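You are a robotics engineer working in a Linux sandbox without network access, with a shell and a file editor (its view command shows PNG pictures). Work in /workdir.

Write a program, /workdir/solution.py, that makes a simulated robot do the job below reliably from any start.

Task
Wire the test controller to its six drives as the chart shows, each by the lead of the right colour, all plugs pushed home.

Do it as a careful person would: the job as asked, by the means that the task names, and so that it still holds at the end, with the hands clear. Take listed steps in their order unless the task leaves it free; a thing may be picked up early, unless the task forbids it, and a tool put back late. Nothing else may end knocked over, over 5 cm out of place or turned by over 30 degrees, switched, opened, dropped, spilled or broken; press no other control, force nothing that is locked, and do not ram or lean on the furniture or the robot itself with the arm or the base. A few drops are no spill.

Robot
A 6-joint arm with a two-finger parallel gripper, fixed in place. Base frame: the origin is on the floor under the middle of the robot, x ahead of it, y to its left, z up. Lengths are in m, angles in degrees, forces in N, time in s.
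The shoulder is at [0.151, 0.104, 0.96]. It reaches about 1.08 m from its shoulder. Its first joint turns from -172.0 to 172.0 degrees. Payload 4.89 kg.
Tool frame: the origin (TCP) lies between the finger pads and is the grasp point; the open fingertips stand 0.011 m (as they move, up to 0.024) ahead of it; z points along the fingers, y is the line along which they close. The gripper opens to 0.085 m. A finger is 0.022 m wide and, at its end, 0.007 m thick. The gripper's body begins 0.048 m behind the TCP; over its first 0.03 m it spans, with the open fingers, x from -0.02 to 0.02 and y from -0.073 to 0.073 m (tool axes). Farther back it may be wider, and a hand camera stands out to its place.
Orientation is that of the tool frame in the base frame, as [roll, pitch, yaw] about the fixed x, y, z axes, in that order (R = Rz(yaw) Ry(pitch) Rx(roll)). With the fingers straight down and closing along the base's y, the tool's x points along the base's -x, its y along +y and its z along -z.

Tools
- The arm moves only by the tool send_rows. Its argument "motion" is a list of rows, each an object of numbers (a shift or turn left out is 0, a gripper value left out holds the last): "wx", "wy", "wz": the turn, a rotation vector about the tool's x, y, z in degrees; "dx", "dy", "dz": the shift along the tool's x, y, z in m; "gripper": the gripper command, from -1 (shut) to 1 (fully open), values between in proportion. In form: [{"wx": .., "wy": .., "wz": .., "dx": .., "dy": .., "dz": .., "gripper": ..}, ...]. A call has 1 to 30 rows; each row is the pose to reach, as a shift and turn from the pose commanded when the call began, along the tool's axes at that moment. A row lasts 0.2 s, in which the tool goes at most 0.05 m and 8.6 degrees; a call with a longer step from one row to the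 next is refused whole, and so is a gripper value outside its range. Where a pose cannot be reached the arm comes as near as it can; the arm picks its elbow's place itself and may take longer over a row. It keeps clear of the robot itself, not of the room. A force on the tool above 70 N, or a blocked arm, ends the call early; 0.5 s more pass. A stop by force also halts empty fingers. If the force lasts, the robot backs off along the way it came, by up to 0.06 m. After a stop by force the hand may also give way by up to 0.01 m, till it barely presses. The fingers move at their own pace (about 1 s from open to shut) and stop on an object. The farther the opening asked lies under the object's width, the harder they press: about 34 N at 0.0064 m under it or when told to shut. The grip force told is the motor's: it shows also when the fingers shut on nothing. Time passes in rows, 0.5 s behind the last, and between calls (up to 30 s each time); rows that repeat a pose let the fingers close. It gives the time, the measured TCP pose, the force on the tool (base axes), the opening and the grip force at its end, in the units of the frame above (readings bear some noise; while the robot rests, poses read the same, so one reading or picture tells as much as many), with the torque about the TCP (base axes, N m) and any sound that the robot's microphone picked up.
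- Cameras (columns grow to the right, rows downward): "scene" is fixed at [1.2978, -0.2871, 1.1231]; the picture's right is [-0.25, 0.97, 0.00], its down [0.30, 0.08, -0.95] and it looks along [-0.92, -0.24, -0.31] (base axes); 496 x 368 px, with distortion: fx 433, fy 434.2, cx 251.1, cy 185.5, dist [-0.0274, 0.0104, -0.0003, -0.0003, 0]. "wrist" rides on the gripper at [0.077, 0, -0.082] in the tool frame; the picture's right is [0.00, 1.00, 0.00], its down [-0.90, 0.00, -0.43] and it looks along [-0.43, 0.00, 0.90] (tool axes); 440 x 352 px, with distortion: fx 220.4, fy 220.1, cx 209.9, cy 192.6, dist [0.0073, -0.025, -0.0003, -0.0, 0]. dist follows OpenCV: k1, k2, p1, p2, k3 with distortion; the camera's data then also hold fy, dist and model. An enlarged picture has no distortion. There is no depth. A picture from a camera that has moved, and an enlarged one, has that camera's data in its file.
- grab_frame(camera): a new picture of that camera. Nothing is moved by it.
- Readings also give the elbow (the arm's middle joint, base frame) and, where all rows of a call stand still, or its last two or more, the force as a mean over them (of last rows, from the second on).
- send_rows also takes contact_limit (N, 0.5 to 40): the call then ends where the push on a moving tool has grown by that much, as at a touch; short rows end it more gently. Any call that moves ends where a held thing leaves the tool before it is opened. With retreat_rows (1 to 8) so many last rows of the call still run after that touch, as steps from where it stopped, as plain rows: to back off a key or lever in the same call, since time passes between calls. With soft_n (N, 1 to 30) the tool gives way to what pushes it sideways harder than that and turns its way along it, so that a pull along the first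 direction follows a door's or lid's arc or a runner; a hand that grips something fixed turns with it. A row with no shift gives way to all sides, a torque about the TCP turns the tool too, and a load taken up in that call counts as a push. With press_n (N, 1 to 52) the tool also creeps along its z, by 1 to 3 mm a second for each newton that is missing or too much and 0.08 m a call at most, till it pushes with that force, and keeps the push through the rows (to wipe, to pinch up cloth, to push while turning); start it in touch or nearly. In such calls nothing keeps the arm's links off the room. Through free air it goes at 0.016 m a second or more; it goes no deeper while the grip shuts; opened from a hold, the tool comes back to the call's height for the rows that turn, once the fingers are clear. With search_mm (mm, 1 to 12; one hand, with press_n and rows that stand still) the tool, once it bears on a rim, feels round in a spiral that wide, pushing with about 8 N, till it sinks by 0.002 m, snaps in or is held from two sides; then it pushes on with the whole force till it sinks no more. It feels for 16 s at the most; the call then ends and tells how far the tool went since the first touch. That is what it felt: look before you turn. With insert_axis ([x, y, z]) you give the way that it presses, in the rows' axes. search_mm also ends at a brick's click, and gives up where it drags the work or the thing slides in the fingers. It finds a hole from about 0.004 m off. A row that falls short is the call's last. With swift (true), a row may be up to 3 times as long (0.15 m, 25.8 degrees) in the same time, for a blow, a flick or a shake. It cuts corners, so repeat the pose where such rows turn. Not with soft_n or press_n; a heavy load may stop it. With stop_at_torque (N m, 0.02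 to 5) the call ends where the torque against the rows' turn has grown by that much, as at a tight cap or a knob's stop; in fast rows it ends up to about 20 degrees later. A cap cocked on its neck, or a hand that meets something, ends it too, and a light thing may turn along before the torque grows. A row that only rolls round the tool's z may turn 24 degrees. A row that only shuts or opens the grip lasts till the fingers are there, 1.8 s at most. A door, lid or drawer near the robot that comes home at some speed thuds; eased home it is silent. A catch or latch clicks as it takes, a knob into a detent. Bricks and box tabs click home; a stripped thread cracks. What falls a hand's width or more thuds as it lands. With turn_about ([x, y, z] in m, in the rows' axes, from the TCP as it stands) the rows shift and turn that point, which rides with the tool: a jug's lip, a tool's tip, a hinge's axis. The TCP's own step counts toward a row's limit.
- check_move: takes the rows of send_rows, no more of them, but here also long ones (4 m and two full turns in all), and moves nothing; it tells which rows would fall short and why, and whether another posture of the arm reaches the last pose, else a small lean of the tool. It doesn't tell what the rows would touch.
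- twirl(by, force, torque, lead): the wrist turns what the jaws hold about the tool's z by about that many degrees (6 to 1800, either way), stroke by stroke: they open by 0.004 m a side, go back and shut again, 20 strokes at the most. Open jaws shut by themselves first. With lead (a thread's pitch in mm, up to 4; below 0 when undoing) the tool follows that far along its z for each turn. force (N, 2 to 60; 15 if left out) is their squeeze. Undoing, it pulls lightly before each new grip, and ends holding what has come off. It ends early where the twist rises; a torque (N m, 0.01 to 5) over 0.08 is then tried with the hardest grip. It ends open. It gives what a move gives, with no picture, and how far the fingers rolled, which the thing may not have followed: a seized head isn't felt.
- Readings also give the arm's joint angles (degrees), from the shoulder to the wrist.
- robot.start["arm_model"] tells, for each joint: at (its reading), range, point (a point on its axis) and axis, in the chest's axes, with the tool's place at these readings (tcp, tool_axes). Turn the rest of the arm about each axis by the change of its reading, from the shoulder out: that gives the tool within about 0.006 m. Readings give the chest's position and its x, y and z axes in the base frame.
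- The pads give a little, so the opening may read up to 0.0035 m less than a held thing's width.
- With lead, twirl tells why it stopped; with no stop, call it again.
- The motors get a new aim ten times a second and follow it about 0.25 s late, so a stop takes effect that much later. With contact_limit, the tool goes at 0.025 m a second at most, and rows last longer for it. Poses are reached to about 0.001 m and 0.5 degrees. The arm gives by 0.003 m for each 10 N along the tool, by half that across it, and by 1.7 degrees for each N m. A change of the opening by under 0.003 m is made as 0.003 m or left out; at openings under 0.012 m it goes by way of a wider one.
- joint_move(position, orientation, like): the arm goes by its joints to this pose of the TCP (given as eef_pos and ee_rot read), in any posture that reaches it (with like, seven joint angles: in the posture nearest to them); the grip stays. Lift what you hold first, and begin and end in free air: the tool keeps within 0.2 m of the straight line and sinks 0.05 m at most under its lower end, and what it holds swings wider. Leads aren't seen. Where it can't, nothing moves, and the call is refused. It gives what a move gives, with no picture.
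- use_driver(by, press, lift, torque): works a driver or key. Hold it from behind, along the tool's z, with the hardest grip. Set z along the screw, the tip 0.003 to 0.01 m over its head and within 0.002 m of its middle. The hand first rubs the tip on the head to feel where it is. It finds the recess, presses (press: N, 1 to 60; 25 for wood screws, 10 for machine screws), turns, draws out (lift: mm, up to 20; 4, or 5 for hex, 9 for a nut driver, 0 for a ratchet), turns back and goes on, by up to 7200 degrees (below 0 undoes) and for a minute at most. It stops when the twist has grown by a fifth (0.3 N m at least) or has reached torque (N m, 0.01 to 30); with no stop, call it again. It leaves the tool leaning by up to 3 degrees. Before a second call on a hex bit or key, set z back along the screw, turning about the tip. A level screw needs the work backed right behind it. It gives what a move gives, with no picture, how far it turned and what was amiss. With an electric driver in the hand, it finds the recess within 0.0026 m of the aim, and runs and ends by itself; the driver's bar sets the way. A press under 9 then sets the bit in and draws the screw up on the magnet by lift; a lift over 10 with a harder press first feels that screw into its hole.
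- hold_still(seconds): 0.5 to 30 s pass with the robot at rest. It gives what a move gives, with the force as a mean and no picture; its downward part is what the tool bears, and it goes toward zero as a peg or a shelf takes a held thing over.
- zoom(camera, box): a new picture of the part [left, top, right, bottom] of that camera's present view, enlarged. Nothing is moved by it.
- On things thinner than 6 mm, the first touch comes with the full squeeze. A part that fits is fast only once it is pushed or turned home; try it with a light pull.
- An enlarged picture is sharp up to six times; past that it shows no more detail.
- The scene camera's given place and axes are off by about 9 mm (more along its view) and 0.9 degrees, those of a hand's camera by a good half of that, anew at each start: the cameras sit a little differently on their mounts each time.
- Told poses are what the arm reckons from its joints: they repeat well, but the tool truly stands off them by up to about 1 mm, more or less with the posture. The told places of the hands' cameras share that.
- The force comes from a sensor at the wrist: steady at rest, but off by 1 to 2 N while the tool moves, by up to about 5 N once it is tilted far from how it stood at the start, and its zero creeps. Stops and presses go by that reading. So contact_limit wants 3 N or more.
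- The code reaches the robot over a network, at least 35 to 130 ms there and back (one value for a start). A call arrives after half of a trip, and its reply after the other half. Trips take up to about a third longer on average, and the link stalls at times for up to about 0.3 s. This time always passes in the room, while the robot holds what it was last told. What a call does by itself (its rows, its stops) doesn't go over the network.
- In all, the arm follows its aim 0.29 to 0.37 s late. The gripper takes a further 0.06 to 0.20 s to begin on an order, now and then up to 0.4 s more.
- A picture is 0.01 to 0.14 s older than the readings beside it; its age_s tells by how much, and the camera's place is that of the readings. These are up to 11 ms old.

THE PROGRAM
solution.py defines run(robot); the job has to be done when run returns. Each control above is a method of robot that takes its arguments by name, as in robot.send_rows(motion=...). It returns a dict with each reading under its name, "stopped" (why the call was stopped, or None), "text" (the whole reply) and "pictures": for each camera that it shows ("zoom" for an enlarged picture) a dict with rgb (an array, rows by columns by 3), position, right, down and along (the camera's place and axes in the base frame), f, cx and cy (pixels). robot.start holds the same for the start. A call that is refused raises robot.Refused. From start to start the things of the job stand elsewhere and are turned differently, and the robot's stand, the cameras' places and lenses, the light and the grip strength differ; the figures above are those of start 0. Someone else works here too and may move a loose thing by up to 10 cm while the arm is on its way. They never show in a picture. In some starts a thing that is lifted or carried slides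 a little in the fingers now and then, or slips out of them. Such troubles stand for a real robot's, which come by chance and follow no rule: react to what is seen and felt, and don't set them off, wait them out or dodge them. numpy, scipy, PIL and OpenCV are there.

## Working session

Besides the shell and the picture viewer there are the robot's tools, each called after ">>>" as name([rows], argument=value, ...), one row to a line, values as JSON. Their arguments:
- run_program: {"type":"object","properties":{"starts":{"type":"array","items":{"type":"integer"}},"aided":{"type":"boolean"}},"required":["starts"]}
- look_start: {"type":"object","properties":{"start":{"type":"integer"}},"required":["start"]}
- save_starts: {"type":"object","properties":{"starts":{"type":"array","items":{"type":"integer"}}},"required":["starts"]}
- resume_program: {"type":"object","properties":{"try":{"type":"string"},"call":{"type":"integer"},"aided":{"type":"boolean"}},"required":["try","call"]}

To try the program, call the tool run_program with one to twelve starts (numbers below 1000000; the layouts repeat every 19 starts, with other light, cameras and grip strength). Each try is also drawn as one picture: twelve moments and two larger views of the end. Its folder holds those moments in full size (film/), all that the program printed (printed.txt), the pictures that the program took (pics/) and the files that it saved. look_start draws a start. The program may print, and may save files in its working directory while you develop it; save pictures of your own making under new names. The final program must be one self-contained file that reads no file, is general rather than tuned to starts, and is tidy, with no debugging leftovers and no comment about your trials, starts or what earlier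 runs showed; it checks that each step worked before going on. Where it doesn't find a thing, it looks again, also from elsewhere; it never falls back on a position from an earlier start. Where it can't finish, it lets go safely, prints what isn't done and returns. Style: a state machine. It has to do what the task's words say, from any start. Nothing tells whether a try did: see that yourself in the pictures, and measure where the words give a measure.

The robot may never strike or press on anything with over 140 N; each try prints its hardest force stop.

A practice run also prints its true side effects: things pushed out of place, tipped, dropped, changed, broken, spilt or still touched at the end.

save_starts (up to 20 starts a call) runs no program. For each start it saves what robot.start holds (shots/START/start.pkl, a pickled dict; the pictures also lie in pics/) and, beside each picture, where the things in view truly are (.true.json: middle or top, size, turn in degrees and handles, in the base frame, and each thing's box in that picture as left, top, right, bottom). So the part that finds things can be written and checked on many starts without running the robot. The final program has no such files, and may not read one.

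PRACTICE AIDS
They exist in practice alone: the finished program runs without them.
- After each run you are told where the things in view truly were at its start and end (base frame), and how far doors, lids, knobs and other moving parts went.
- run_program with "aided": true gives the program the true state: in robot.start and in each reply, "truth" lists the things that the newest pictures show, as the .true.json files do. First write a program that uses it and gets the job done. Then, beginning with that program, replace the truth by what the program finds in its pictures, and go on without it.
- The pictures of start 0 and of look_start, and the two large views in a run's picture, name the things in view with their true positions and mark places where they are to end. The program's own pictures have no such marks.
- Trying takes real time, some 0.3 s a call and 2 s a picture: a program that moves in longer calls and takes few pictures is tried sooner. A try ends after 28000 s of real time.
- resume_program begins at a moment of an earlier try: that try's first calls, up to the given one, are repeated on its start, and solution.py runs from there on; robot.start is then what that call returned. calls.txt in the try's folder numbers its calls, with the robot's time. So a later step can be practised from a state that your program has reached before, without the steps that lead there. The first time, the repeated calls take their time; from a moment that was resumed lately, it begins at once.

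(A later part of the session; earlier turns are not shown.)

```bash
cd /workdir && ls && wc -l src/* && cat src/a_base.py
```

```text
__pycache__
bak
build.sh
exp1.py
final.sh
hd.py
ins.py
land.py
lg.py
lib0.py
mkres.py
mm.py
mont.py
off.py
ov.py
pics
runs
seg.sh
shots
solution.py
src
start0
t1.py
t10.py
t11.py
t12.py
t13.py
t2.py
t3.py
t4.py
t5.py
t6.py
t7.py
t8.py
t9.py
tmp
  337 src/a_base.py
  119 src/b_row.py
   87 src/b_text.py
  250 src/c_plug.py
  246 src/d_bench.py
  139 src/e_plan.py
  596 src/f_job.py
   43 src/t_collect.py
   38 src/z_dev.py
 1855 total
"""Wire the test controller to its six drives as the chart shows.

The hand camera finds the controller, is calibrated on its ports, and reads the chart and the
drives' names. Then, plug by plug, a state machine surveys the bench, picks a free plug, measures
it in the fingers, lines it up with its socket, pushes it home and tries it with a light pull.
"""
from collections import Counter
from dataclasses import dataclass
from itertools import permutations, product

import cv2
import numpy as np
from scipy import ndimage
from scipy.optimize import least_squares, linear_sum_assignment
from scipy.spatial.transform import Rotation

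UP = np.array([0.0, 0.0, 1.0])

# The equipment, in metres.
USUAL_BENCH_HEIGHT = 0.74   # only aims the first looks; the height is then measured
BOX_HEIGHT = 0.07
PORT_HEIGHT = 0.036
PORT_PITCH = 0.045
PORT_OFFSETS = PORT_PITCH * (2.5 - np.arange(6))
HOLE_RADIUS = 0.0049
RIM_RADIUS = 0.0058

# The hand.
FULL_OPENING = 0.085
FINGER_TIP = 0.0235         # how far the nearly shut fingertips stand ahead of the TCP
FINGER_HALF_WIDTH = 0.011
FINGER_THICKNESS = 0.007


# ---------------------------------------------------------------------------------- geometry

def unit(v):
    v = np.asarray(v, float)
    return v / np.linalg.norm(v, axis=-1, keepdims=True)


def wrap(degrees):
    return (degrees + 180.0) % 360.0 - 180.0


def turn(rotvec):
    return Rotation.from_rotvec(rotvec).as_matrix()


def level(heading):
    """The horizontal unit vector of a heading in degrees."""
    return np.array([np.cos(np.radians(heading)), np.sin(np.radians(heading)), 0.0])


def heading_of(v):
    return float(np.degrees(np.arctan2(v[1], v[0])))


def hand_axes(heading, pitch=0.0, roll=0.0):
    """Tool axes with the camera facing `heading`; pitch swings the fingers ahead, roll to the left."""
    ahead = level(heading)
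    upright = np.column_stack([-ahead, np.cross(UP, ahead), -UP])
    return upright @ turn([-np.radians(roll), 0, 0]) @ turn([0, -np.radians(pitch), 0])


def split_axes(axes):
    """Tool axes as a heading and the rotation vector that leans the upright hand."""
    hinge = np.cross(-UP, axes[:, 2])
    size = np.linalg.norm(hinge)
    lean = hinge / size * np.arctan2(size, -axes[2, 2]) if size > 1e-9 else np.zeros(3)
    return heading_of(-(turn(-lean) @ axes)[:, 0]), lean


@dataclass
class Row:
    """The plane of the sockets. Its origin is on the bench, under the middle of the ports."""
    origin: np.ndarray
    heading: float

    @property
    def inward(self):
        return level(self.heading)

    @property
    def left(self):
        return level(self.heading + 90.0)

    @property
    def axes(self):
        return np.array([self.left, -self.inward, UP])

    def point(self, left, out, up):
        return self.origin + np.array([left, out, up]) @ self.axes

    def local(self, points):
        """Points as (to the left, out from the sockets, above the bench)."""
        return (np.asarray(points) - self.origin) @ self.axes.T


class View:
    """A picture with its camera; `fix` is a shift and a turn of the camera in its own axes."""

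    def __init__(self, picture, fix=np.zeros(6)):
        self.rgb = np.asarray(picture["rgb"])
        self.told_place = np.array(picture["position"], float)
        told = np.column_stack([picture["right"], picture["down"], picture["along"]])
        self.told_axes = Rotation.from_matrix(told).as_matrix()
        self.focal = np.array([picture["f"], picture.get("fy", picture["f"])])
        self.centre = np.array([picture["cx"], picture["cy"]])
        self.dist = np.array(picture.get("dist", np.zeros(5)), float)
        self.correct(fix)

    def correct(self, fix):
        self.place = self.told_place + self.told_axes @ fix[:3]
        self.axes = self.told_axes @ turn(fix[3:])

    def project(self, points):
        local = (np.asarray(points) - self.place) @ self.axes
        depth = np.maximum(local[..., 2], 1e-3)
        x, y = local[..., 0] / depth, local[..., 1] / depth
        if self.dist.any():
            k1, k2, p1, p2, k3 = self.dist
            r2 = np.minimum(x * x + y * y, 2.0)
            gain = 1 + r2 * (k1 + r2 * (k2 + r2 * k3))
            x, y = (x * gain + 2 * p1 * x * y + p2 * (r2 + 2 * x * x),
                    y * gain + 2 * p2 * x * y + p1 * (r2 + 2 * y * y))
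        return np.stack([x, y], -1) * self.focal + self.centre

    def inside(self, pixels, margin=0.0):
        height, width = self.rgb.shape[:2]
        return np.all((pixels >= margin) & (pixels <= np.array([width, height]) - 1 - margin), axis=-1)

    def rays(self, pixels):
        pixels = np.asarray(pixels, float)
        flat = ((pixels - self.centre) / self.focal).reshape(-1, 1, 2)
        flat = cv2.undistortPoints(flat, np.eye(3), self.dist).reshape(pixels.shape)
        return unit(np.concatenate([flat, np.ones(pixels.shape[:-1] + (1,))], -1) @ self.axes.T)

    def on_plane(self, pixels, point, normal):
        rays = self.rays(pixels)
        return self.place + rays * ((point - self.place) @ normal / (rays @ normal))[..., None]

    def sample(self, points, image=None):
        """The picture (or an image of its size) at a grid of points, and where it has them in view."""
        pixels = self.project(points).astype(np.float32)
        values = cv2.remap(self.rgb if image is None else image, pixels[..., 0], pixels[..., 1],
                           cv2.INTER_LINEAR, borderMode=cv2.BORDER_REPLICATE)
        return values, self.inside(pixels)


def patch(centre, across, down, half_width, half_height, step):
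    """A grid of points on a plane, with `centre` in its middle."""
    columns = np.arange(-round(half_width / step), round(half_width / step) + 1) * step
    rows = np.arange(-round(half_height / step), round(half_height / step) + 1) * step
    return centre + columns[None, :, None] * across + rows[:, None, None] * down


def grey(rgb):
    return cv2.cvtColor(rgb, cv2.COLOR_RGB2GRAY).astype(np.float32)


def disc(radius):
    return cv2.getStructuringElement(cv2.MORPH_ELLIPSE, (2 * radius + 1, 2 * radius + 1))


# --------------------------------------------------------------------------------------- arm

class Trouble(Exception):
    """A step didn't work as it should."""


class Arm:
    """Motion in the base frame, reach, and the hand camera."""

    JOINTS = [0, 1, 3, 4, 5, 6]

    def __init__(self, robot):
        self.robot = robot
        self.sounds = []
        self.fix = np.zeros(6)
        self.note(robot.start)
        model = robot.start["arm_model"]
        chest, chest_axes = np.array(robot.start["chest position"]), np.array(robot.start["chest axes"])
        self.home = np.radians(model["at"])[self.JOINTS]
        self.limits = np.radians(model["range"])[self.JOINTS]
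        self.pivots = chest + np.array(model["point"])[self.JOINTS] @ chest_axes
        self.hinges = unit(np.array(model["axis"])[self.JOINTS] @ chest_axes)
        self.home_place, self.home_axes = self.place, self.axes
        self.wrist = robot.start["pictures"]["wrist"]
        first = View(self.wrist)
        self.mount_place = (first.told_place - self.place) @ self.axes
        self.mount_axes = self.axes.T @ first.told_axes

    def note(self, reply):
        self.reply = reply
        self.place = np.array(reply["eef_pos"], float)
        self.axes = Rotation.from_euler("xyz", reply["ee_rot"], degrees=True).as_matrix()
        self.joints = np.radians(reply["joint angles"])[self.JOINTS]
        self.force = np.array(reply.get("mean force", reply["ft_force"]), float)
        self.gap = float(reply["finger_gap"])
        self.sounds += [line for line in reply["text"].splitlines() if line.startswith("heard")]

    def heard(self, word):
        return any(word in line for line in self.sounds)

    def solve(self, place, axes):
        """Joint angles for a pose in the arm's present posture, or None if it has none."""
        joints = self.joints.copy()
        swing = np.radians(wrap(self.azimuth(place) - self.azimuth(self.place)))
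        joints[0] += swing
        joints[2] = np.clip(joints[2], 0.9, 2.0)
        joints[5] += swing - np.radians(wrap(split_axes(axes)[0] - split_axes(self.axes)[0]))
        for _ in range(30):
            rotation, shift, pivots, hinges = np.eye(3), np.zeros(3), [], []
            steps = turn(self.hinges * (joints - self.home)[:, None])
            for pivot, hinge, step in zip(self.pivots, self.hinges, steps):
                pivots.append(rotation @ pivot + shift)
                hinges.append(rotation @ hinge)
                rotation = rotation @ step
                shift = pivots[-1] - rotation @ pivot
            tcp = rotation @ self.home_place + shift
            twist = Rotation.from_matrix(axes @ (rotation @ self.home_axes).T).as_rotvec()
            error = np.r_[place - tcp, 0.3 * twist]
            if np.linalg.norm(error) < 5e-4:
                joints[5] = np.radians(wrap(np.degrees(joints[5])))
                return joints
            jacobian = np.vstack([np.cross(hinges, tcp - np.array(pivots)).T, 0.3 * np.array(hinges).T])
            change = np.linalg.solve(jacobian.T @ jacobian + 1e-4 * np.eye(6), jacobian.T @ error)
            joints += change * min(1.0, 0.5 / np.abs(change).max())
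            joints[2] = max(joints[2], 0.1)
        return None

    def reaches(self, place, axes):
        joints = self.solve(place, axes)
        if joints is None:
            return False
        spare = np.radians([2, 2, 14, 2, 2, 1.5])
        return bool(np.all((joints > self.limits[:, 0] + spare) & (joints < self.limits[:, 1] - 0.03)))

    def azimuth(self, place):
        return heading_of(place - self.pivots[0])

    def lean_to_reach(self, place, axes):
        """`axes`, leaned outward no more than it takes to reach `place`."""
        hinge = level(self.azimuth(place) - 97.0)
        for angle in range(0, 50, 4):
            leaned = turn(np.radians(angle) * hinge) @ axes
            if self.reaches(place, leaned):
                return leaned
        return axes

    def rows(self, motion, **options):
        self.note(self.robot.send_rows(motion=motion, **options))
        return self.reply["stopped"]

    def follow(self, poses, opening=None, **options):
        """Go through poses that are one row apart; tells why it stopped early, or None."""
        poses = list(poses)
        while poses:
            motion = []
            while poses and len(motion) < 30:
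                twist = Rotation.from_matrix(self.axes.T @ poses[0][1]).as_rotvec(degrees=True)
                if motion and np.linalg.norm(twist) > 150:
                    break
                shift = (poses.pop(0)[0] - self.place) @ self.axes
                row = dict(zip(("dx", "dy", "dz", "wx", "wy", "wz"), map(float, np.r_[shift, twist])))
                if opening is not None:
                    row["gripper"] = grip_command(opening)
                motion.append(row)
            stopped = self.rows(motion, **options)
            if stopped:
                return stopped
        return None

    def path(self, goals, step):
        """Rows through the goals, turning the hand the way that its last joint allows."""
        place, (heading, lean) = self.place, split_axes(self.axes)
        roll = np.degrees(self.joints[5])
        poses = []
        for goal, axes in goals:
            goal_heading, goal_lean = split_axes(axes)
            joints = self.solve(goal, axes)
            swing = wrap(self.azimuth(goal) - self.azimuth(place))
            spin = wrap(goal_heading - heading)
            goal_roll = wrap(roll + swing - spin) if joints is None else np.degrees(joints[5])
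            spin -= 360.0 * round((goal_roll - (roll + swing - spin)) / 360.0)
            angle = np.hypot(spin, np.degrees(np.linalg.norm(goal_lean - lean)))
            count = int(np.ceil(max(np.linalg.norm(goal - place) / step, angle / 7.0, 1.0)))
            for share in np.arange(1, count + 1) / count:
                poses.append((place + share * (goal - place),
                              turn(lean + share * (goal_lean - lean)) @ hand_axes(heading + share * spin)))
            place, heading, lean, roll = goal, goal_heading, goal_lean, goal_roll
        return poses

    def move(self, *goals, step=0.04, opening=None):
        """Move through (place, axes) goals in free air and check the arrival."""
        poses = self.path(goals, step)
        stopped = self.follow(poses + poses[-1:], opening)
        if stopped or np.linalg.norm(self.place - goals[-1][0]) > 0.006:
            raise Trouble(f"a move fell short ({stopped})")

    def feel(self, goal, limit, step=0.004, axes=None):
        """Move slowly toward `goal`; tells whether something pushed back by `limit` newtons."""
        poses = self.path([(goal, self.axes if axes is None else axes)], step)
        return self.follow(poses, contact_limit=limit) is not None

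    def grip(self, opening):
        self.rows([{"gripper": grip_command(opening)}])

    def rest(self, seconds=0.5):
        self.note(self.robot.hold_still(seconds=seconds))

    def camera_pose(self, camera_place, axes):
        """The hand's pose that puts its camera at a place."""
        return camera_place - axes @ self.mount_place, axes

    def look(self, at=None, zoom=1.0):
        """A picture of the hand camera, enlarged round the point `at` if one is given."""
        if at is None:
            return self.take(self.robot.grab_frame(camera="wrist")["pictures"]["wrist"])
        axes = self.axes @ self.mount_axes
        now = dict(self.wrist, position=self.place + self.axes @ self.mount_place,
                   right=axes[:, 0], down=axes[:, 1], along=axes[:, 2])
        full = np.array(self.wrist["rgb"].shape[1::-1], float)
        corner = np.clip(View(now, self.fix).project(at) - full / zoom / 2, 0, full - full / zoom)
        box = [int(v) for v in np.r_[corner, corner + full / zoom]]
        return self.take(self.robot.zoom(camera="wrist", box=box)["pictures"]["zoom"])

    def take(self, picture):
        view = View(picture, self.fix)
        self.axes = view.told_axes @ self.mount_axes.T
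        self.place = view.told_place - self.axes @ self.mount_place
        return view


def grip_command(opening):
    return float(np.clip(2 * opening / FULL_OPENING - 1, -1, 1))
```

```bash
cd /workdir && cat src/f_job.py | head -420
```

```text
# --------------------------------------------------------------------------------------- job

CARRY_HEIGHT = 0.095        # of a held plug over the bench
STANDOFF = 0.017            # of its tip from the socket while it is lined up
PIN_LENGTH = PLUG_TIP - PLUG_SHOULDER
HANG_HEIGHT = 0.35          # a lead that is held by one plug hangs down this far,
HANG_BACK = 0.09            # and its other plug hangs this far behind the held one
MOST_PICKS = 45
MOST_TROUBLES = 40


class Job:
    """A state machine: each state is a method that does one step, checks it and returns the next state."""

    def __init__(self, robot):
        self.robot = robot
        self.arm = Arm(robot)
        self.row = self.bench = None
        self.sightings, self.drives, self.sockets = [], [], []
        self.overview = self.edges = self.top_view = None
        self.loose, self.doubtful = [], []
        self.colour = self.plug = self.socket = self.landing = self.grasp = self.hole = None
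        self.held = self.as_taken = None
        self.snagged = self.putting_down = False
        self.aim_offset = np.zeros(3)
        self.starts = self.picks = self.pushes = self.troubles = 0
        self.failures, self.pinched_places = [], []
        self.set_asides, self.drags = Counter(), Counter()

    def run(self, state):
        while state is not None:
            print("state", state.__name__)  # DEV
            try:
                state = state()
            except (Trouble, self.robot.Refused) as trouble:
                print(f"{state.__name__}: {trouble}")
                self.troubles += 1
                state = self.recover if self.troubles < MOST_TROUBLES else self.finish

    # Helpers

    @property
    def seated(self):
        return [socket.seated_plug(self.row) for socket in self.sockets if socket.filled and socket is not self.socket]

    @property
    def anchor(self):
        """Where the cord of the lead in hand leaves its seated plug, if it has one."""
        return next((plug.along(PLUG_REAR) for plug in self.seated if plug.colour == self.colour), None)

    @property
    def mates(self):
        """The loose plugs of the lead in hand, other than the chosen one."""
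        plugs = [plug for plug in self.loose if plug.colour == self.colour]
        if self.plug is not None:
            plugs = sorted(plugs, key=lambda plug: np.linalg.norm(plug.centre - self.plug.centre))[1:]
        return plugs

    def ends(self, colour):
        return [socket for socket in self.sockets if socket.colour == colour]

    def open_ends(self, colour):
        return [socket for socket in self.ends(colour) if not socket.filled]

    def failed_entries(self, plug):
        """Where the fingers came down in the failed tries at a plug that lies at this place."""
        return [entry for place, entry in self.failures if np.linalg.norm(place - plug.centre) < 0.012]

    def swing_to(self, azimuth):
        """Go round the robot, high above everything, and look down and outward."""
        arm = self.arm
        now = arm.azimuth(arm.place)
        goals = []
        for angle in np.linspace(now, azimuth, int(abs(azimuth - now) / 30) + 2)[1:]:
            place = arm.pivots[0] + 0.5 * level(angle)
            goals.append((np.r_[place[:2], USUAL_BENCH_HEIGHT + 0.48], hand_axes(angle)))
        arm.move(*goals, opening=FULL_OPENING)

    def face_row(self, left, spin, pitch, distance, height):
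        """Put the camera at a distance from a point of the row, facing it."""
        heading = self.row.heading + spin
        camera = self.row.point(left, 0, height) - distance * level(heading)
        place, axes = self.arm.camera_pose(camera, hand_axes(heading, pitch))
        self.arm.move((place, self.arm.lean_to_reach(place, axes)))

    def map_bench(self, views, least):
        """Map the bench and list its loose plugs; tells whether each unfinished lead shows one."""
        row = self.row
        grid = patch(row.point(0, 0.2, PLUG_RADIUS), row.left, row.inward, 0.52, 0.2, 0.001)
        self.overview = BenchMap(views, grid, 0.001, row, self.seated, self.bench)
        self.edges = self.overview.edge_distance()
        unfinished = [colour for colour in COLOURS if self.open_ends(colour)]
        self.loose = [plug for colour in unfinished
                      for plug in self.overview.plugs(colour, least)[:len(self.open_ends(colour))]]
        for plug in self.loose: print("  loose", plug.colour, row.local(plug.centre), round(wrap(heading_of(plug.axis) - row.heading)), round(plug.score, 2))  # DEV
        return {plug.colour for plug in self.loose} == set(unfinished)

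    def held_plug(self):
        centre, axis = self.held
        return Plug(self.colour, self.arm.place + self.arm.axes @ centre, self.arm.axes @ axis)

    def grips_plug(self):
        return 0.0125 < self.arm.gap < 0.0178

    def carry_through(self, *goals, step):
        self.arm.move(*goals, step=step)
        if not self.grips_plug():
            raise Trouble("the plug has slipped")

    def raised(self, height):
        """The hand's pose with the held plug straight up at a height over the bench."""
        place = self.arm.place + (height - self.row.local(self.held_plug().centre)[2]) * UP
        return place, self.arm.lean_to_reach(place, self.arm.axes)

    def rolled_pose(self, centre, roll):
        """The pose that holds the plug level at `centre`, facing the row, with the hand rolled round it."""
        held_centre, held_axis = self.held
        side = unit(np.cross(held_axis, [0, 0, 1.0]))
        axes = hand_axes(self.row.heading, 0, roll) @ np.array([-held_axis, side, np.cross(-held_axis, side)])
        return centre - axes @ held_centre, axes

    def pose_for_plug(self, centre, also_ahead=0.0):
        """Such a pose, rolled no more than the reach needs."""
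        for roll in sorted(range(-44, 45, 4), key=abs):
            place, axes = self.rolled_pose(centre, roll)
            if all(self.arm.reaches(place + ahead * self.row.inward, axes) for ahead in {0.0, also_ahead}):
                return place, axes
        raise Trouble("a pose of the plug is out of reach")

    def note_hold(self, plug):
        """Work out how the plug sits in the fingers from how it lay, and keep a picture's measure to compare with."""
        arm = self.arm
        height = self.row.local(plug.centre)[2] - PLUG_RADIUS
        if abs(height) < 0.0013 and abs(plug.axis[2]) < 0.06:
            plug = Plug(plug.colour, plug.centre - height * UP, level(heading_of(plug.axis)))
        self.held = (plug.centre - arm.place) @ arm.axes * [1, 0, 1], unit(plug.axis @ arm.axes * [1, 0, 1])
        self.as_taken = None
        self.measure_held()

    def measure_held(self):
        """Follow any slide of the plug since it was taken, and return the picture that shows it."""
        arm = self.arm
        view = arm.look(self.held_plug().along(0.012), 3.1)
        seen = fit_held_plug(view, self.held_plug(), arm.axes)
        if seen.score < 0.4:
            raise Trouble("the plug isn't seen between the fingers")
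        now = np.array([seen.centre - arm.place, seen.axis]) @ arm.axes
        across_sight = np.cross(unit(seen.centre - view.place) @ arm.axes, [0, 1.0, 0])

        def differs(change, slack):
            shifts = change[0] + np.array([[PLUG_REAR], [PLUG_TIP]]) * change[1]
            return np.abs(shifts @ across_sight).max() > slack or np.abs(shifts[:, ::2]).max() > 3 * slack

        if self.as_taken is None:
            self.as_taken = now if differs(now - self.held, 0.0025) else np.array(self.held), now
        pose, measure = self.as_taken
        centre, axis = pose + (now - measure) * differs(now - measure, 0.0009)
        before = self.held  # DEV
        self.held = np.array([centre[0], now[0, 1], centre[2]]), unit(axis * [1, 0, 1])
        print("  held", self.held, round(seen.score, 2), "was", before, "seen", now[0], now[1])  # DEV
        if differs(now - measure, 0.0009): print("  slid", np.round(1000 * (now - measure)[0], 1), round(np.degrees((now - measure)[1, 2])))  # DEV
        return view

    def depth(self):
        """How far the held plug's tip is inside the plane of the sockets."""
        return -self.row.local(self.held_plug().along(PLUG_TIP))[1]

    # States that find out what is to be done

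    def find_controller(self):
        arm = self.arm
        self.starts += 1
        hint = busy_point(View(self.robot.start["pictures"]["scene"]))
        first = arm.azimuth(arm.place if hint is None else hint) + (0, 12, -12)[self.starts - 1]
        for swing in (0, -25, 25, -55, 55, -90, 90, -125, 125):
            if abs(first + swing) > 150:
                continue
            self.swing_to(first + swing)
            for row in controller_guesses(arm.look(), arm.pivots[0])[:2]:
                self.row = row
                self.face_row(0, 0, 15, 0.19, 0.24)
                view = arm.look()
                pixels = find_ports(view, row)
                if pixels is not None:
                    self.sightings = [(view, np.arange(6), pixels)]
                    self.row, _, error = fit_row(self.sightings, row)
                    if error < 0.5:
                        return self.calibrate
        raise Trouble("the controller isn't found")

    def calibrate(self):
        """Look at the ports from several sides; that fixes both the row and how the camera sits on the hand."""
        for look in ((0, 35, 35, 0.2, 0.15), (0, -35, 35, 0.2, 0.15), (0, 0, 0, 0.14, 0.21)):
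            self.face_row(*look)
            view = self.arm.look()
            found = [find_socket(view, self.row.point(left, 0, PORT_HEIGHT), self.row, 0.013) for left in PORT_OFFSETS]
            ports = [index for index, place in enumerate(found) if place is not None]
            if len(ports) < 3:
                raise Trouble("the ports aren't seen")
            self.sightings.append((view, np.array(ports), view.project([found[index] for index in ports])))
            self.row, self.arm.fix, error = fit_row(self.sightings, self.row)
        print(self.row, self.arm.fix, error)  # DEV
        if error > 0.4:
            raise Trouble("the looks at the ports don't agree")
        self.bench = bench_colour(view.rgb, np.median(view.rgb, axis=(0, 1)))
        return self.read_drives

    def read_drives(self):
        self.drives = []
        for side in (1, -1):
            for left, distance, height in ((0.285, 0.17, 0.2), (0.24, 0.22, 0.2), (0.31, 0.22, 0.16)):
                self.face_row(side * left, 0, 15, distance, height)
                found = find_drives(self.arm.look(self.row.point(side * 0.285, 0, 0.04), 1.5), self.row, side)
                print("  drives", [round(float(self.row.local(place)[0]), 4) for place, _ in found])  # DEV
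                if len(found) == 3:
                    break
            else:
                raise Trouble("the drives aren't found")
            self.drives += found
        return self.read_wiring

    def read_wiring(self):
        """Read the chart behind the controller; its lines give each socket the colour of its lead."""
        row = self.row
        for left, pitch, distance, height, zoom in ((0, 39, 0.15, 0.42, 1.5), (-0.06, 36, 0.12, 0.44, 1.6),
                                                    (0.06, 36, 0.12, 0.44, 1.6), (0, 44, 0.22, 0.46, 1.3)):
            self.face_row(left, 0, pitch, distance, height)
            chart = read_chart(self.arm.look(row.point(0, -0.22, 0.1), zoom))
            matches = None if chart is None else match_names(chart[1], [name for _, name in self.drives])
            print("  chart", chart and chart[0], matches)  # DEV
            if matches is not None:
                for letter, offset, colour, index in zip("ABCDEF", PORT_OFFSETS, chart[0], matches):
                    self.sockets += [Socket(f"port {letter}", row.point(offset, 0, PORT_HEIGHT), colour),
                                     Socket(f"the drive for port {letter}", self.drives[index][0], colour)]
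                return self.survey
        raise Trouble("the chart can't be read")

    # States that watch the bench and choose

    def survey(self):
        """Look at the whole bench: where the loose plugs lie, and whether the sockets are as they were left."""
        arm, row = self.arm, self.row
        self.colour = self.plug = self.socket = self.landing = self.grasp = None
        self.face_row(0, 0, -7, 0.19, 0.52)
        if not self.map_bench([arm.look(row.point(left, 0.165, 0), 1.8) for left in (0.215, -0.215)], 0.6):
            views = []
            for left in (0.215, -0.215):
                self.face_row(left, 0, -10, 0.22, 0.42)
                views.append(arm.look(row.point(left, 0.18, 0), 1.3))
            self.map_bench(views, 0.45)
        if all(socket.filled for socket in self.sockets):
            self.doubtful = self.sockets
        else:
            self.doubtful = [socket for socket in self.sockets
                             if (self.overview.shows(socket.seated_plug(row)) > 0.35) != socket.filled]
        return self.check_sockets if self.doubtful else self.choose

    def check_sockets(self):
        """Look closely at sockets; a plug that stands out is plugged in again."""
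        arm, row = self.arm, self.row
        changed, looked_from = False, None
        for socket in sorted(self.doubtful, key=lambda socket: socket.place @ row.left):
            home, left = socket.seated_plug(row), row.local(socket.place)[0]
            for aside, distance in ((0.045, 0.08), (-0.03, 0.12)):
                if looked_from is None or abs(left - looked_from) > 0.05 or aside < 0:
                    looked_from = left + aside
                    self.face_row(looked_from, 0, 0, distance, 0.25)
                plug = fit_seated_plug(arm.look(home.centre, 3), self.bench, home)
                socket.seen_home = plug is not None and (home.centre - plug.centre) @ row.inward < 0.0025
                if socket.seen_home:
                    break
            changed |= socket.filled != (plug is not None)
            socket.filled = plug is not None
            if socket.filled and not socket.seen_home and socket.redone < 3:
                socket.redone += 1
                print("  chose", socket.colour, "standing out at", socket.name)  # DEV
                self.colour, self.plug, self.socket = socket.colour, plug, socket
                return self.inspect
        if changed:
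            self.map_bench(self.overview.views, 0.6)
        return self.choose

    def choose(self):
        """Go on with a begun lead if there is one; a lead whose plugs can't be taken is drawn free by its cord."""
        row = self.row
        unfinished = [colour for colour in COLOURS if self.open_ends(colour)]
        if not unfinished and self.doubtful is not self.sockets:
            return self.survey
        if not unfinished or self.picks >= MOST_PICKS:
            return self.finish
        self.picks += 1
        options = {}
        for plug in self.loose:
            failed = self.failed_entries(plug)
            others = [other for other in self.loose if other is not plug]
            grasp = plan_grasp(self.arm, plug, self.overview, others, row, self.seated, failed)
            if grasp is not None and len(failed) < 2 + self.drags[plug.colour] // 2:
                shut_in = any(under_drape(plug, self.ends(colour), row) for colour in set(COLOURS) - set(unfinished))
                options.setdefault(plug.colour, []).append((min(grasp.cost, 4) + 0.8 * shut_in + len(failed), plug))
        stuck = [colour for colour in unfinished if colour not in options and (self.drags[colour] < 3 or not options)]
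        if stuck:
            self.colour = min(stuck, key=self.drags.__getitem__)
            self.plug = next((plug for plug in self.loose if plug.colour == self.colour), None)
            print("  chose", self.colour, self.plug and row.local(self.plug.centre), "-> drag")  # DEV
            return self.drag_cord
        options = {colour: sorted(plugs, key=lambda option: option[0]) for colour, plugs in options.items()}
        begun = [colour for colour in options if len(self.open_ends(colour)) == 1]
        if begun:
            self.colour = min(begun, key=lambda colour: options[colour][0][0])
            self.plug, self.socket = options[self.colour][0][1], self.open_ends(self.colour)[0]
        else:
            self.begin_lead(options)
        print("  chose", self.colour, row.local(self.plug.centre), "->", self.socket.name.replace("the drive for port ", "dr.").replace("port ", "") if self.socket else "aside", "" if self.landing is None else row.local(self.landing))  # DEV
        return self.inspect

    def begin_lead(self, options):
        """Choose the next lead, or first a plug of another one that its cord would cover."""
        row = self.row
        leads = {colour: self.ends(colour) for colour in COLOURS}
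        free = {colour: [plug for cost, plug in plugs if cost < plugs[0][0] + 0.7] for colour, plugs in options.items()}
        crossings = self.overview.crossings(self.loose)
        costs = order_costs(free, leads, crossings, row)
        landings = {colour: plan_landing(self.arm, leads[colour], self.overview, self.overview.room(colour, self.loose),
                                         self.edges, row) for colour in free}
        print("  order", {c[:2]: (round(float(costs[c]), 2), round(float(options[c][0][0]), 2), round(float(landings[c][0]), 2)) for c in free}, crossings)  # DEV
        first = min(free, key=lambda colour: costs[colour] + 0.5 * options[colour][0][0] + 0.3 * landings[colour][0])
        for colour, plugs in free.items():
            covered = colour != first and all(under_drape(plug, leads[first], row) for plug in plugs)
            if covered and self.set_asides[colour] < 2:
                self.set_asides[colour] += 1
                self.colour, self.plug = colour, max(plugs, key=lambda plug: row.local(plug.centre)[1])
                return
        self.colour, self.plug = first, free[first][0]
        _, self.socket, self.landing = landings[first]
        self.snagged = any((first, colour) in crossings for colour in COLOURS if not self.open_ends(colour))

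    # States that take and move a lead

    def drag_cord(self):
        """Pinch a cord where it lies free, and draw its plug out to a free place."""
        arm, row, overview = self.arm, self.row, self.overview
        self.drags[self.colour] += 1
        points, tails = cord_to_plug(overview, self.colour, self.plug, self.anchor, self.loose, row)
        mates, self.plug = self.mates, None
        plan = plan_cord_grasp(arm, points, tails, overview, self.edges, row, self.seated, self.pinched_places)
        if plan is None:
            raise Trouble(f"the {self.colour} lead can't be taken anywhere")
        index, axes = plan
        self.pinched_places.append(points[index])
        end = points[-1] + tails[-1] * unit(points[-1] - points[-3])
        goal = plan_drag(points[index], tails[index], end, self.anchor, mates, overview,
                         overview.room(self.colour, self.loose), self.edges, row)
        print("  drag", row.local(points[index]), round(tails[index], 3), "end", row.local(end), "to", row.local(goal))  # DEV
        down = axes[:, 2]
        place = grasp_place(overview.slide_along_sight(points[index], CORD_RADIUS), axes, 0.02, row)
        hover = place - (0.12 if arm.reaches(place - 0.12 * down, axes) else 0.06) * down
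        arm.move((hover, axes), opening=0.02)
        arm.move((place - 0.02 * down, axes), step=0.02)
        arm.feel(place + 0.004 * down, 4)
        arm.follow([(arm.place - 0.001 * down, axes)])
        arm.grip(0)
        print("  gap", arm.gap)  # DEV
        if not 0.0008 < arm.gap < 0.006:
            raise Trouble("the fingers don't hold the cord alone")
        goal = np.r_[goal[:2], arm.place[2] + 0.03]
        if not arm.feel(arm.place + 0.03 * UP, 5):
            arm.feel(goal, 5, axes=arm.lean_to_reach(goal, axes))
        return self.let_go

    def inspect(self):
        """Look at the chosen plug from right above, and plan the grasp."""
        arm, row, plug = self.arm, self.row, self.plug
        axes, _ = grasp_axes(arm, plug, row, self.seated)
        if axes is None:
            raise Trouble("the plug is out of reach")
        place, _ = arm.camera_pose(plug.centre - 0.195 * axes[:, 2], axes)
        for back in (0, 0.02, 0.04, 0.06, 0.08):
            if arm.reaches(place + back * axes[:, 0], axes):
                break
        arm.move((place + back * axes[:, 0], axes), opening=0.027)
        self.top_view = arm.look(plug.centre, 2.4)
        grid = patch(plug.centre, row.left, row.inward, 0.09, 0.09, 0.001)
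        bench_map = BenchMap([self.top_view], grid, 0.001, row, self.seated, self.bench)
        nearby = [other for colour in COLOURS for other in bench_map.plugs(colour, 0.5 if colour == plug.colour else 0.6)]
        alike = [other for other in nearby if other.colour == plug.colour]
        if not alike:
            raise Trouble("the plug is no longer there")
        found = min(alike, key=lambda other: np.linalg.norm(other.centre - plug.centre))
        self.plug = fit_lying_plug(self.top_view, found)
        others = [other for other in nearby if other is not found]
        self.grasp = plan_grasp(arm, self.plug, bench_map, others, row, self.seated, self.failed_entries(self.plug))
        print("  plug", row.local(self.plug.centre), self.plug.axis, round(self.plug.score, 2), round(found.score, 2))  # DEV
        if self.grasp is None:
            raise Trouble("there is no way to take the plug")
        print("  grasp", {k: np.round(v, 3) for k, v in vars(self.grasp).items() if k != "axes"}, self.grasp.axes[:, 2])  # DEV
        return self.take_plug

    def take_plug(self):
        arm, row, grasp = self.arm, self.row, self.grasp
        axes, down = grasp.axes, grasp.axes[:, 2]
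        hover = grasp_place(self.plug.along(np.clip(grasp.entry, -0.03, 0.01)), axes, grasp.opening, row) - 0.05 * down
        above = hover - 0.035 * down if arm.reaches(hover - 0.035 * down, axes) else hover
        arm.move((above, axes), (hover, axes), opening=grasp.opening)
        view = arm.look(self.plug.along(0.005), 3)
        plug = fit_plug([self.top_view, view], self.plug, axes, np.array([0.003, 0.003, 0.004, 0.01, 0.15, 0.1]))
        check = fit_plug([view], plug, axes, np.full(6, 0.001), (0.001, 0.0006))
        print("  plug", row.local(plug.centre), plug.axis, round(plug.score, 2), round(check.score, 2))  # DEV
        if check.score < 0.3:
            raise Trouble("the plug has moved")
        self.plug = plug
        entry = grasp_place(plug.along(grasp.entry), axes, grasp.opening, row)
        hold = grasp_place(plug.along(grasp.hold), axes, grasp.opening, row)
        arm.move((entry - 0.02 * down, axes), step=0.015)
        if abs(grasp.entry - grasp.hold) > 0.001 and not arm.feel(entry - 0.004 * down, 5, axes=axes):
            arm.feel(hold - 0.004 * down, 6, axes=axes)
        if arm.feel(hold + 0.001 * down, 4, axes=axes):
            print("  touch", round((arm.place - hold) @ down, 4))  # DEV
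            if np.linalg.norm(hold - arm.place) > 0.005:
```

```bash
cd /workdir && sed -n 420,600p src/f_job.py; cat src/z_dev.py
```

```text
            if np.linalg.norm(hold - arm.place) > 0.005:
                raise Trouble("the fingers land on something")
            arm.follow([(arm.place - 0.001 * down, axes)])
        arm.grip(0)
        if not self.grips_plug():
            raise Trouble("the fingers don't hold the plug alone")
        self.note_hold(plug)
        self.pushes = 0
        if self.socket is not None and self.socket.filled:
            self.socket.filled = False
            return self.back_out
        if grasp.back_out:
            self.carry_through((arm.place - grasp.back_out * level(heading_of(plug.axis)) + 0.004 * UP, axes), step=0.01)
        if self.socket is None:
            return self.set_aside
        return self.carry if self.landing is None else self.lay_out

    def set_aside(self):
        """Lay the held plug down well out from the row."""
        arm, row, plug = self.arm, self.row, self.held_plug()
        room = self.overview.room(self.colour, self.loose)
        spot = plan_resting_place(plug, self.anchor, self.mates, self.overview, room, self.edges, row)
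        print("  aside", row.local(spot))  # DEV
        height = max(row.local(plug.centre)[2], 0.03)
        self.carry_through(self.raised(height), self.pose_for_plug(spot + (height - PLUG_RADIUS) * UP),
                           self.pose_for_plug(spot + 0.012 * UP), step=0.02)
        arm.feel(arm.place - 0.014 * UP, 4)
        return self.let_go

    def lay_out(self):
        """Lift the lead clear of the others, and lay it down so that its other plug lands on a free spot."""
        arm, row = self.arm, self.row
        above = self.socket.place - (PLUG_TIP + STANDOFF + 0.015) * row.inward + (CARRY_HEIGHT - PORT_HEIGHT) * UP
        start = self.landing + 0.03 * unit((self.landing - above) * [1, 1, 0]) + HANG_BACK * row.inward
        lifted = row.point(row.local(self.held_plug().centre)[0], 0.12, HANG_HEIGHT + 0.06)
        lift = self.raised(0.1), self.pose_for_plug(lifted)
        if not self.snagged:
            self.carry_through(*lift, step=0.025)
        elif arm.follow(arm.path(lift, 0.02), contact_limit=7):
            raise Trouble("the lead is caught")
        self.carry_through(self.pose_for_plug(np.r_[start[:2], lifted[2]]), step=0.03)
        arc = [np.r_[(start + np.sin(angle) * (above - start))[:2], above[2] + np.cos(angle) * (HANG_HEIGHT - CARRY_HEIGHT)]
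               for angle in np.radians(np.arange(0, 91, 15))]
        self.carry_through(*map(self.pose_for_plug, arc), step=0.025)
        return self.lower

    def carry(self):
        """Bring a lead's second plug over its socket, never farther from the first than it lay."""
        row = self.row
        away = (self.held_plug().along(PLUG_REAR) - self.anchor) * [1, 1, 0]
        place, axes = self.raised(CARRY_HEIGHT)
        place = place - unit(away) * np.clip(np.linalg.norm(away) - 0.27, 0, 0.04)
        above = self.socket.place - (PLUG_TIP + STANDOFF + 0.04) * row.inward + (CARRY_HEIGHT - PORT_HEIGHT) * UP
        self.carry_through((place, axes), self.pose_for_plug(above), step=0.025)
        return self.lower

    def lower(self):
        ready = self.socket.place - (PLUG_TIP + STANDOFF) * self.row.inward
        above = ready + (CARRY_HEIGHT - PORT_HEIGHT) * UP
        self.carry_through(self.pose_for_plug(above), self.pose_for_plug(ready, 0.035), step=0.015)
        return self.line_up

    # States that plug in

    def line_up(self):
        """Measure the plug in the fingers and the socket in one picture, and bring the two in line."""
        row, socket = self.row, self.socket
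        for _ in range(4):
            hole = find_socket(self.measure_held(), socket.place, row, 0.004)
            print("  hole", None if hole is None else row.axes @ (hole - socket.place))  # DEV
            self.hole = socket.place + (0 if hole is None else (hole - socket.place) @ row.left) * row.left
            if hand_clearance(*self.rolled_pose(socket.seated_plug(row).centre, 0), self.arm.gap, row, []) < 0.0015:
                raise Trouble("the plug sits badly in the fingers")
            plug = self.held_plug()
            miss = np.linalg.norm(self.hole - STANDOFF * row.inward - plug.along(PLUG_TIP))
            if miss < 0.003 and plug.axis @ row.inward > np.cos(np.radians(4)):
                return self.enter
            self.carry_through(self.pose_for_plug(self.hole - (PLUG_TIP + STANDOFF) * row.inward, 0.035), step=0.01)
        raise Trouble("the plug can't be lined up")

    def enter(self):
        """Slide the pin into the socket; if it meets the rim, feel round for the hole."""
        arm, row = self.arm, self.row
        place, axes = self.pose_for_plug(self.hole + self.aim_offset - (PLUG_TIP + 0.004) * row.inward, 0.02)
        self.carry_through((place, axes), step=0.007)
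        print("  miss", row.axes @ (self.hole - self.held_plug().along(PLUG_TIP)))  # DEV
        arm.sounds.clear()
        arm.feel(place + (PIN_LENGTH + 0.014) * row.inward, 12, step=0.002, axes=axes)
        print("  depth", round(self.depth(), 4))  # DEV
        if self.depth() < 0.004 and self.grips_plug():
            arm.rows([{}] * 3, press_n=20, search_mm=4, insert_axis=list(map(float, row.inward @ arm.axes)))
            print("  searched, depth", round(self.depth(), 4))  # DEV
        return self.push_home

    def push_home(self):
        arm, row = self.arm, self.row
        for limit in (18, 28):
            if not self.grips_plug():
                raise Trouble("the plug has slipped")
            arm.feel(arm.place + 0.014 * row.inward, limit, step=0.002)
            print("  depth", round(self.depth(), 4))  # DEV
            if arm.heard("snap"):
                break
        else:
            return self.back_out
        off_line = (self.held_plug().centre - self.hole) @ np.array([row.left, UP]).T
        self.aim_offset += 0.3 * (np.clip(off_line, -0.0015, 0.0015) @ np.array([row.left, UP]) - self.aim_offset)
        self.socket.filled = True
        return self.let_go

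    def back_out(self):
        """Draw a plug that isn't home out of its socket, to line it up anew."""
        arm = self.arm
        self.carry_through((arm.place - (self.depth() + STANDOFF) * self.row.inward, arm.axes), step=0.004)
        self.pushes += 1
        if self.pushes >= 3:
            raise Trouble("the plug doesn't go home")
        print("  backed out")  # DEV
        return self.line_up

    # States that let go

    def let_go(self):
        arm = self.arm
        arm.grip(max(0.026, arm.gap + 0.005))
        self.held, self.putting_down = None, False
        rise = self.row.origin[2] + 0.13 - arm.place[2]
        if rise > 0.005:
            place = arm.place - min(rise, 0.07) * arm.axes[:, 2]
            arm.move((place, arm.lean_to_reach(place, arm.axes)), step=0.025)
        return self.survey

    def recover(self):
        """Get back to an empty hand over the bench; a plug that is still held is laid down first."""
        arm, row = self.arm, self.row
        if not self.sockets:
            return self.find_controller if self.starts < 3 else self.finish
        if self.held is None or not self.grips_plug():
            if self.held is None and self.plug is not None:
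                self.failures.append((self.plug.centre, 0.0 if self.grasp is None else self.grasp.entry))
                self.plug = None
            return self.let_go
        if self.putting_down:
            self.held = None
            arm.feel(np.r_[arm.place[:2], row.origin[2] + FINGER_TIP], 4)
            return self.let_go
        self.putting_down = True
        left, _, height = row.local(self.held_plug().centre)
        if height > 0.15:
            self.carry_through(self.pose_for_plug(row.point(left - np.copysign(0.2, left), 0.12, 0.08)), step=0.02)
        elif self.depth() > -0.03 and abs(height - PORT_HEIGHT) < 0.015:
            self.carry_through((arm.place - (self.depth() + 0.035) * row.inward, arm.axes), step=0.008)
        return self.set_aside

    def finish(self):
        """Leave the hand open and clear of the work, and tell what isn't done."""
        arm = self.arm
        try:
            arm.grip(max(0.026, arm.gap))
            if self.row is not None and self.row.local(arm.place)[2] < 0.25:
                place = np.r_[arm.place[:2], self.row.origin[2] + 0.25]
                arm.move((place, arm.lean_to_reach(place, arm.axes)))
        except (Trouble, self.robot.Refused) as trouble:
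            print(f"finish: {trouble}")
        if not self.sockets:
            print("Not done: the controller, its drives or the chart couldn't be made out.")
        for socket in self.sockets:
            if not socket.filled:
                print(f"Not done: the {socket.colour} lead isn't plugged into {socket.name}.")
            elif not socket.seen_home:
                print(f"Not sure: the {socket.colour} plug in {socket.name} wasn't seen to be home.")
        print("filled", sum(s.filled for s in self.sockets), "home", sum(s.seen_home for s in self.sockets), "picks", self.picks, "troubles", self.troubles, "t", arm.reply["t"])  # DEV


def run(robot):
    job = Job(robot)
    job.run(job.find_controller)


# dev harness
import pickle, time, traceback, builtins
_log = open('log.txt', 'w') if __name__ != 'offline' else None
def print(*a):
    if _log: builtins.print(*a, file=_log, flush=True)
    else: builtins.print(*a)
np.set_printoptions(precision=4, suppress=True, linewidth=200)
class _Rec:
    def __init__(s, robot):
        s._r = robot; s.start = robot.start; s.Refused = robot.Refused; s._n = 0
        s._f = open('rec.pkl', 'wb'); pickle.dump(dict(robot.start), s._f)
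    def __getattr__(s, name):
        fn = getattr(s._r, name)
        def call(**kw):
            s._n += 1
            try:
                r = fn(**kw)
            except s.Refused as e:
                print('   #%d %s REFUSED %s' % (s._n, name, e)); pickle.dump((name, kw, str(e)), s._f); raise
            pickle.dump((name, kw, dict(r)), s._f); s._f.flush()
            if 'eef_pos' in r:
                extra = [l for l in r['text'].split('\n') if l.startswith(('heard', 'the tool went'))]
                print('   #%d t=%.1f %s n=%d %s p=%s r=%s F=%s gap=%s %s %s' % (s._n, r['t'], name[:4], len(kw.get('motion', [])), {k: v for k, v in kw.items() if k not in ('motion', 'insert_axis')} or '', r['eef_pos'], r['ee_rot'], r.get('mean force', r['ft_force']), r['finger_gap'], (r['stopped'] or '')[:70], extra or ''))
            else:
                print('   #%d %s' % (s._n, name))
            return r
        return call
_run = run
def run(robot):
    t0 = time.time()
    try:
        _run(_Rec(robot))
    except Exception:
        print(traceback.format_exc()); builtins.print(traceback.format_exc()[-600:])
    _log.close()
    builtins.print('real', int(time.time() - t0), 's;', open('log.txt').read().strip().split('\n')[-1][:300])
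```

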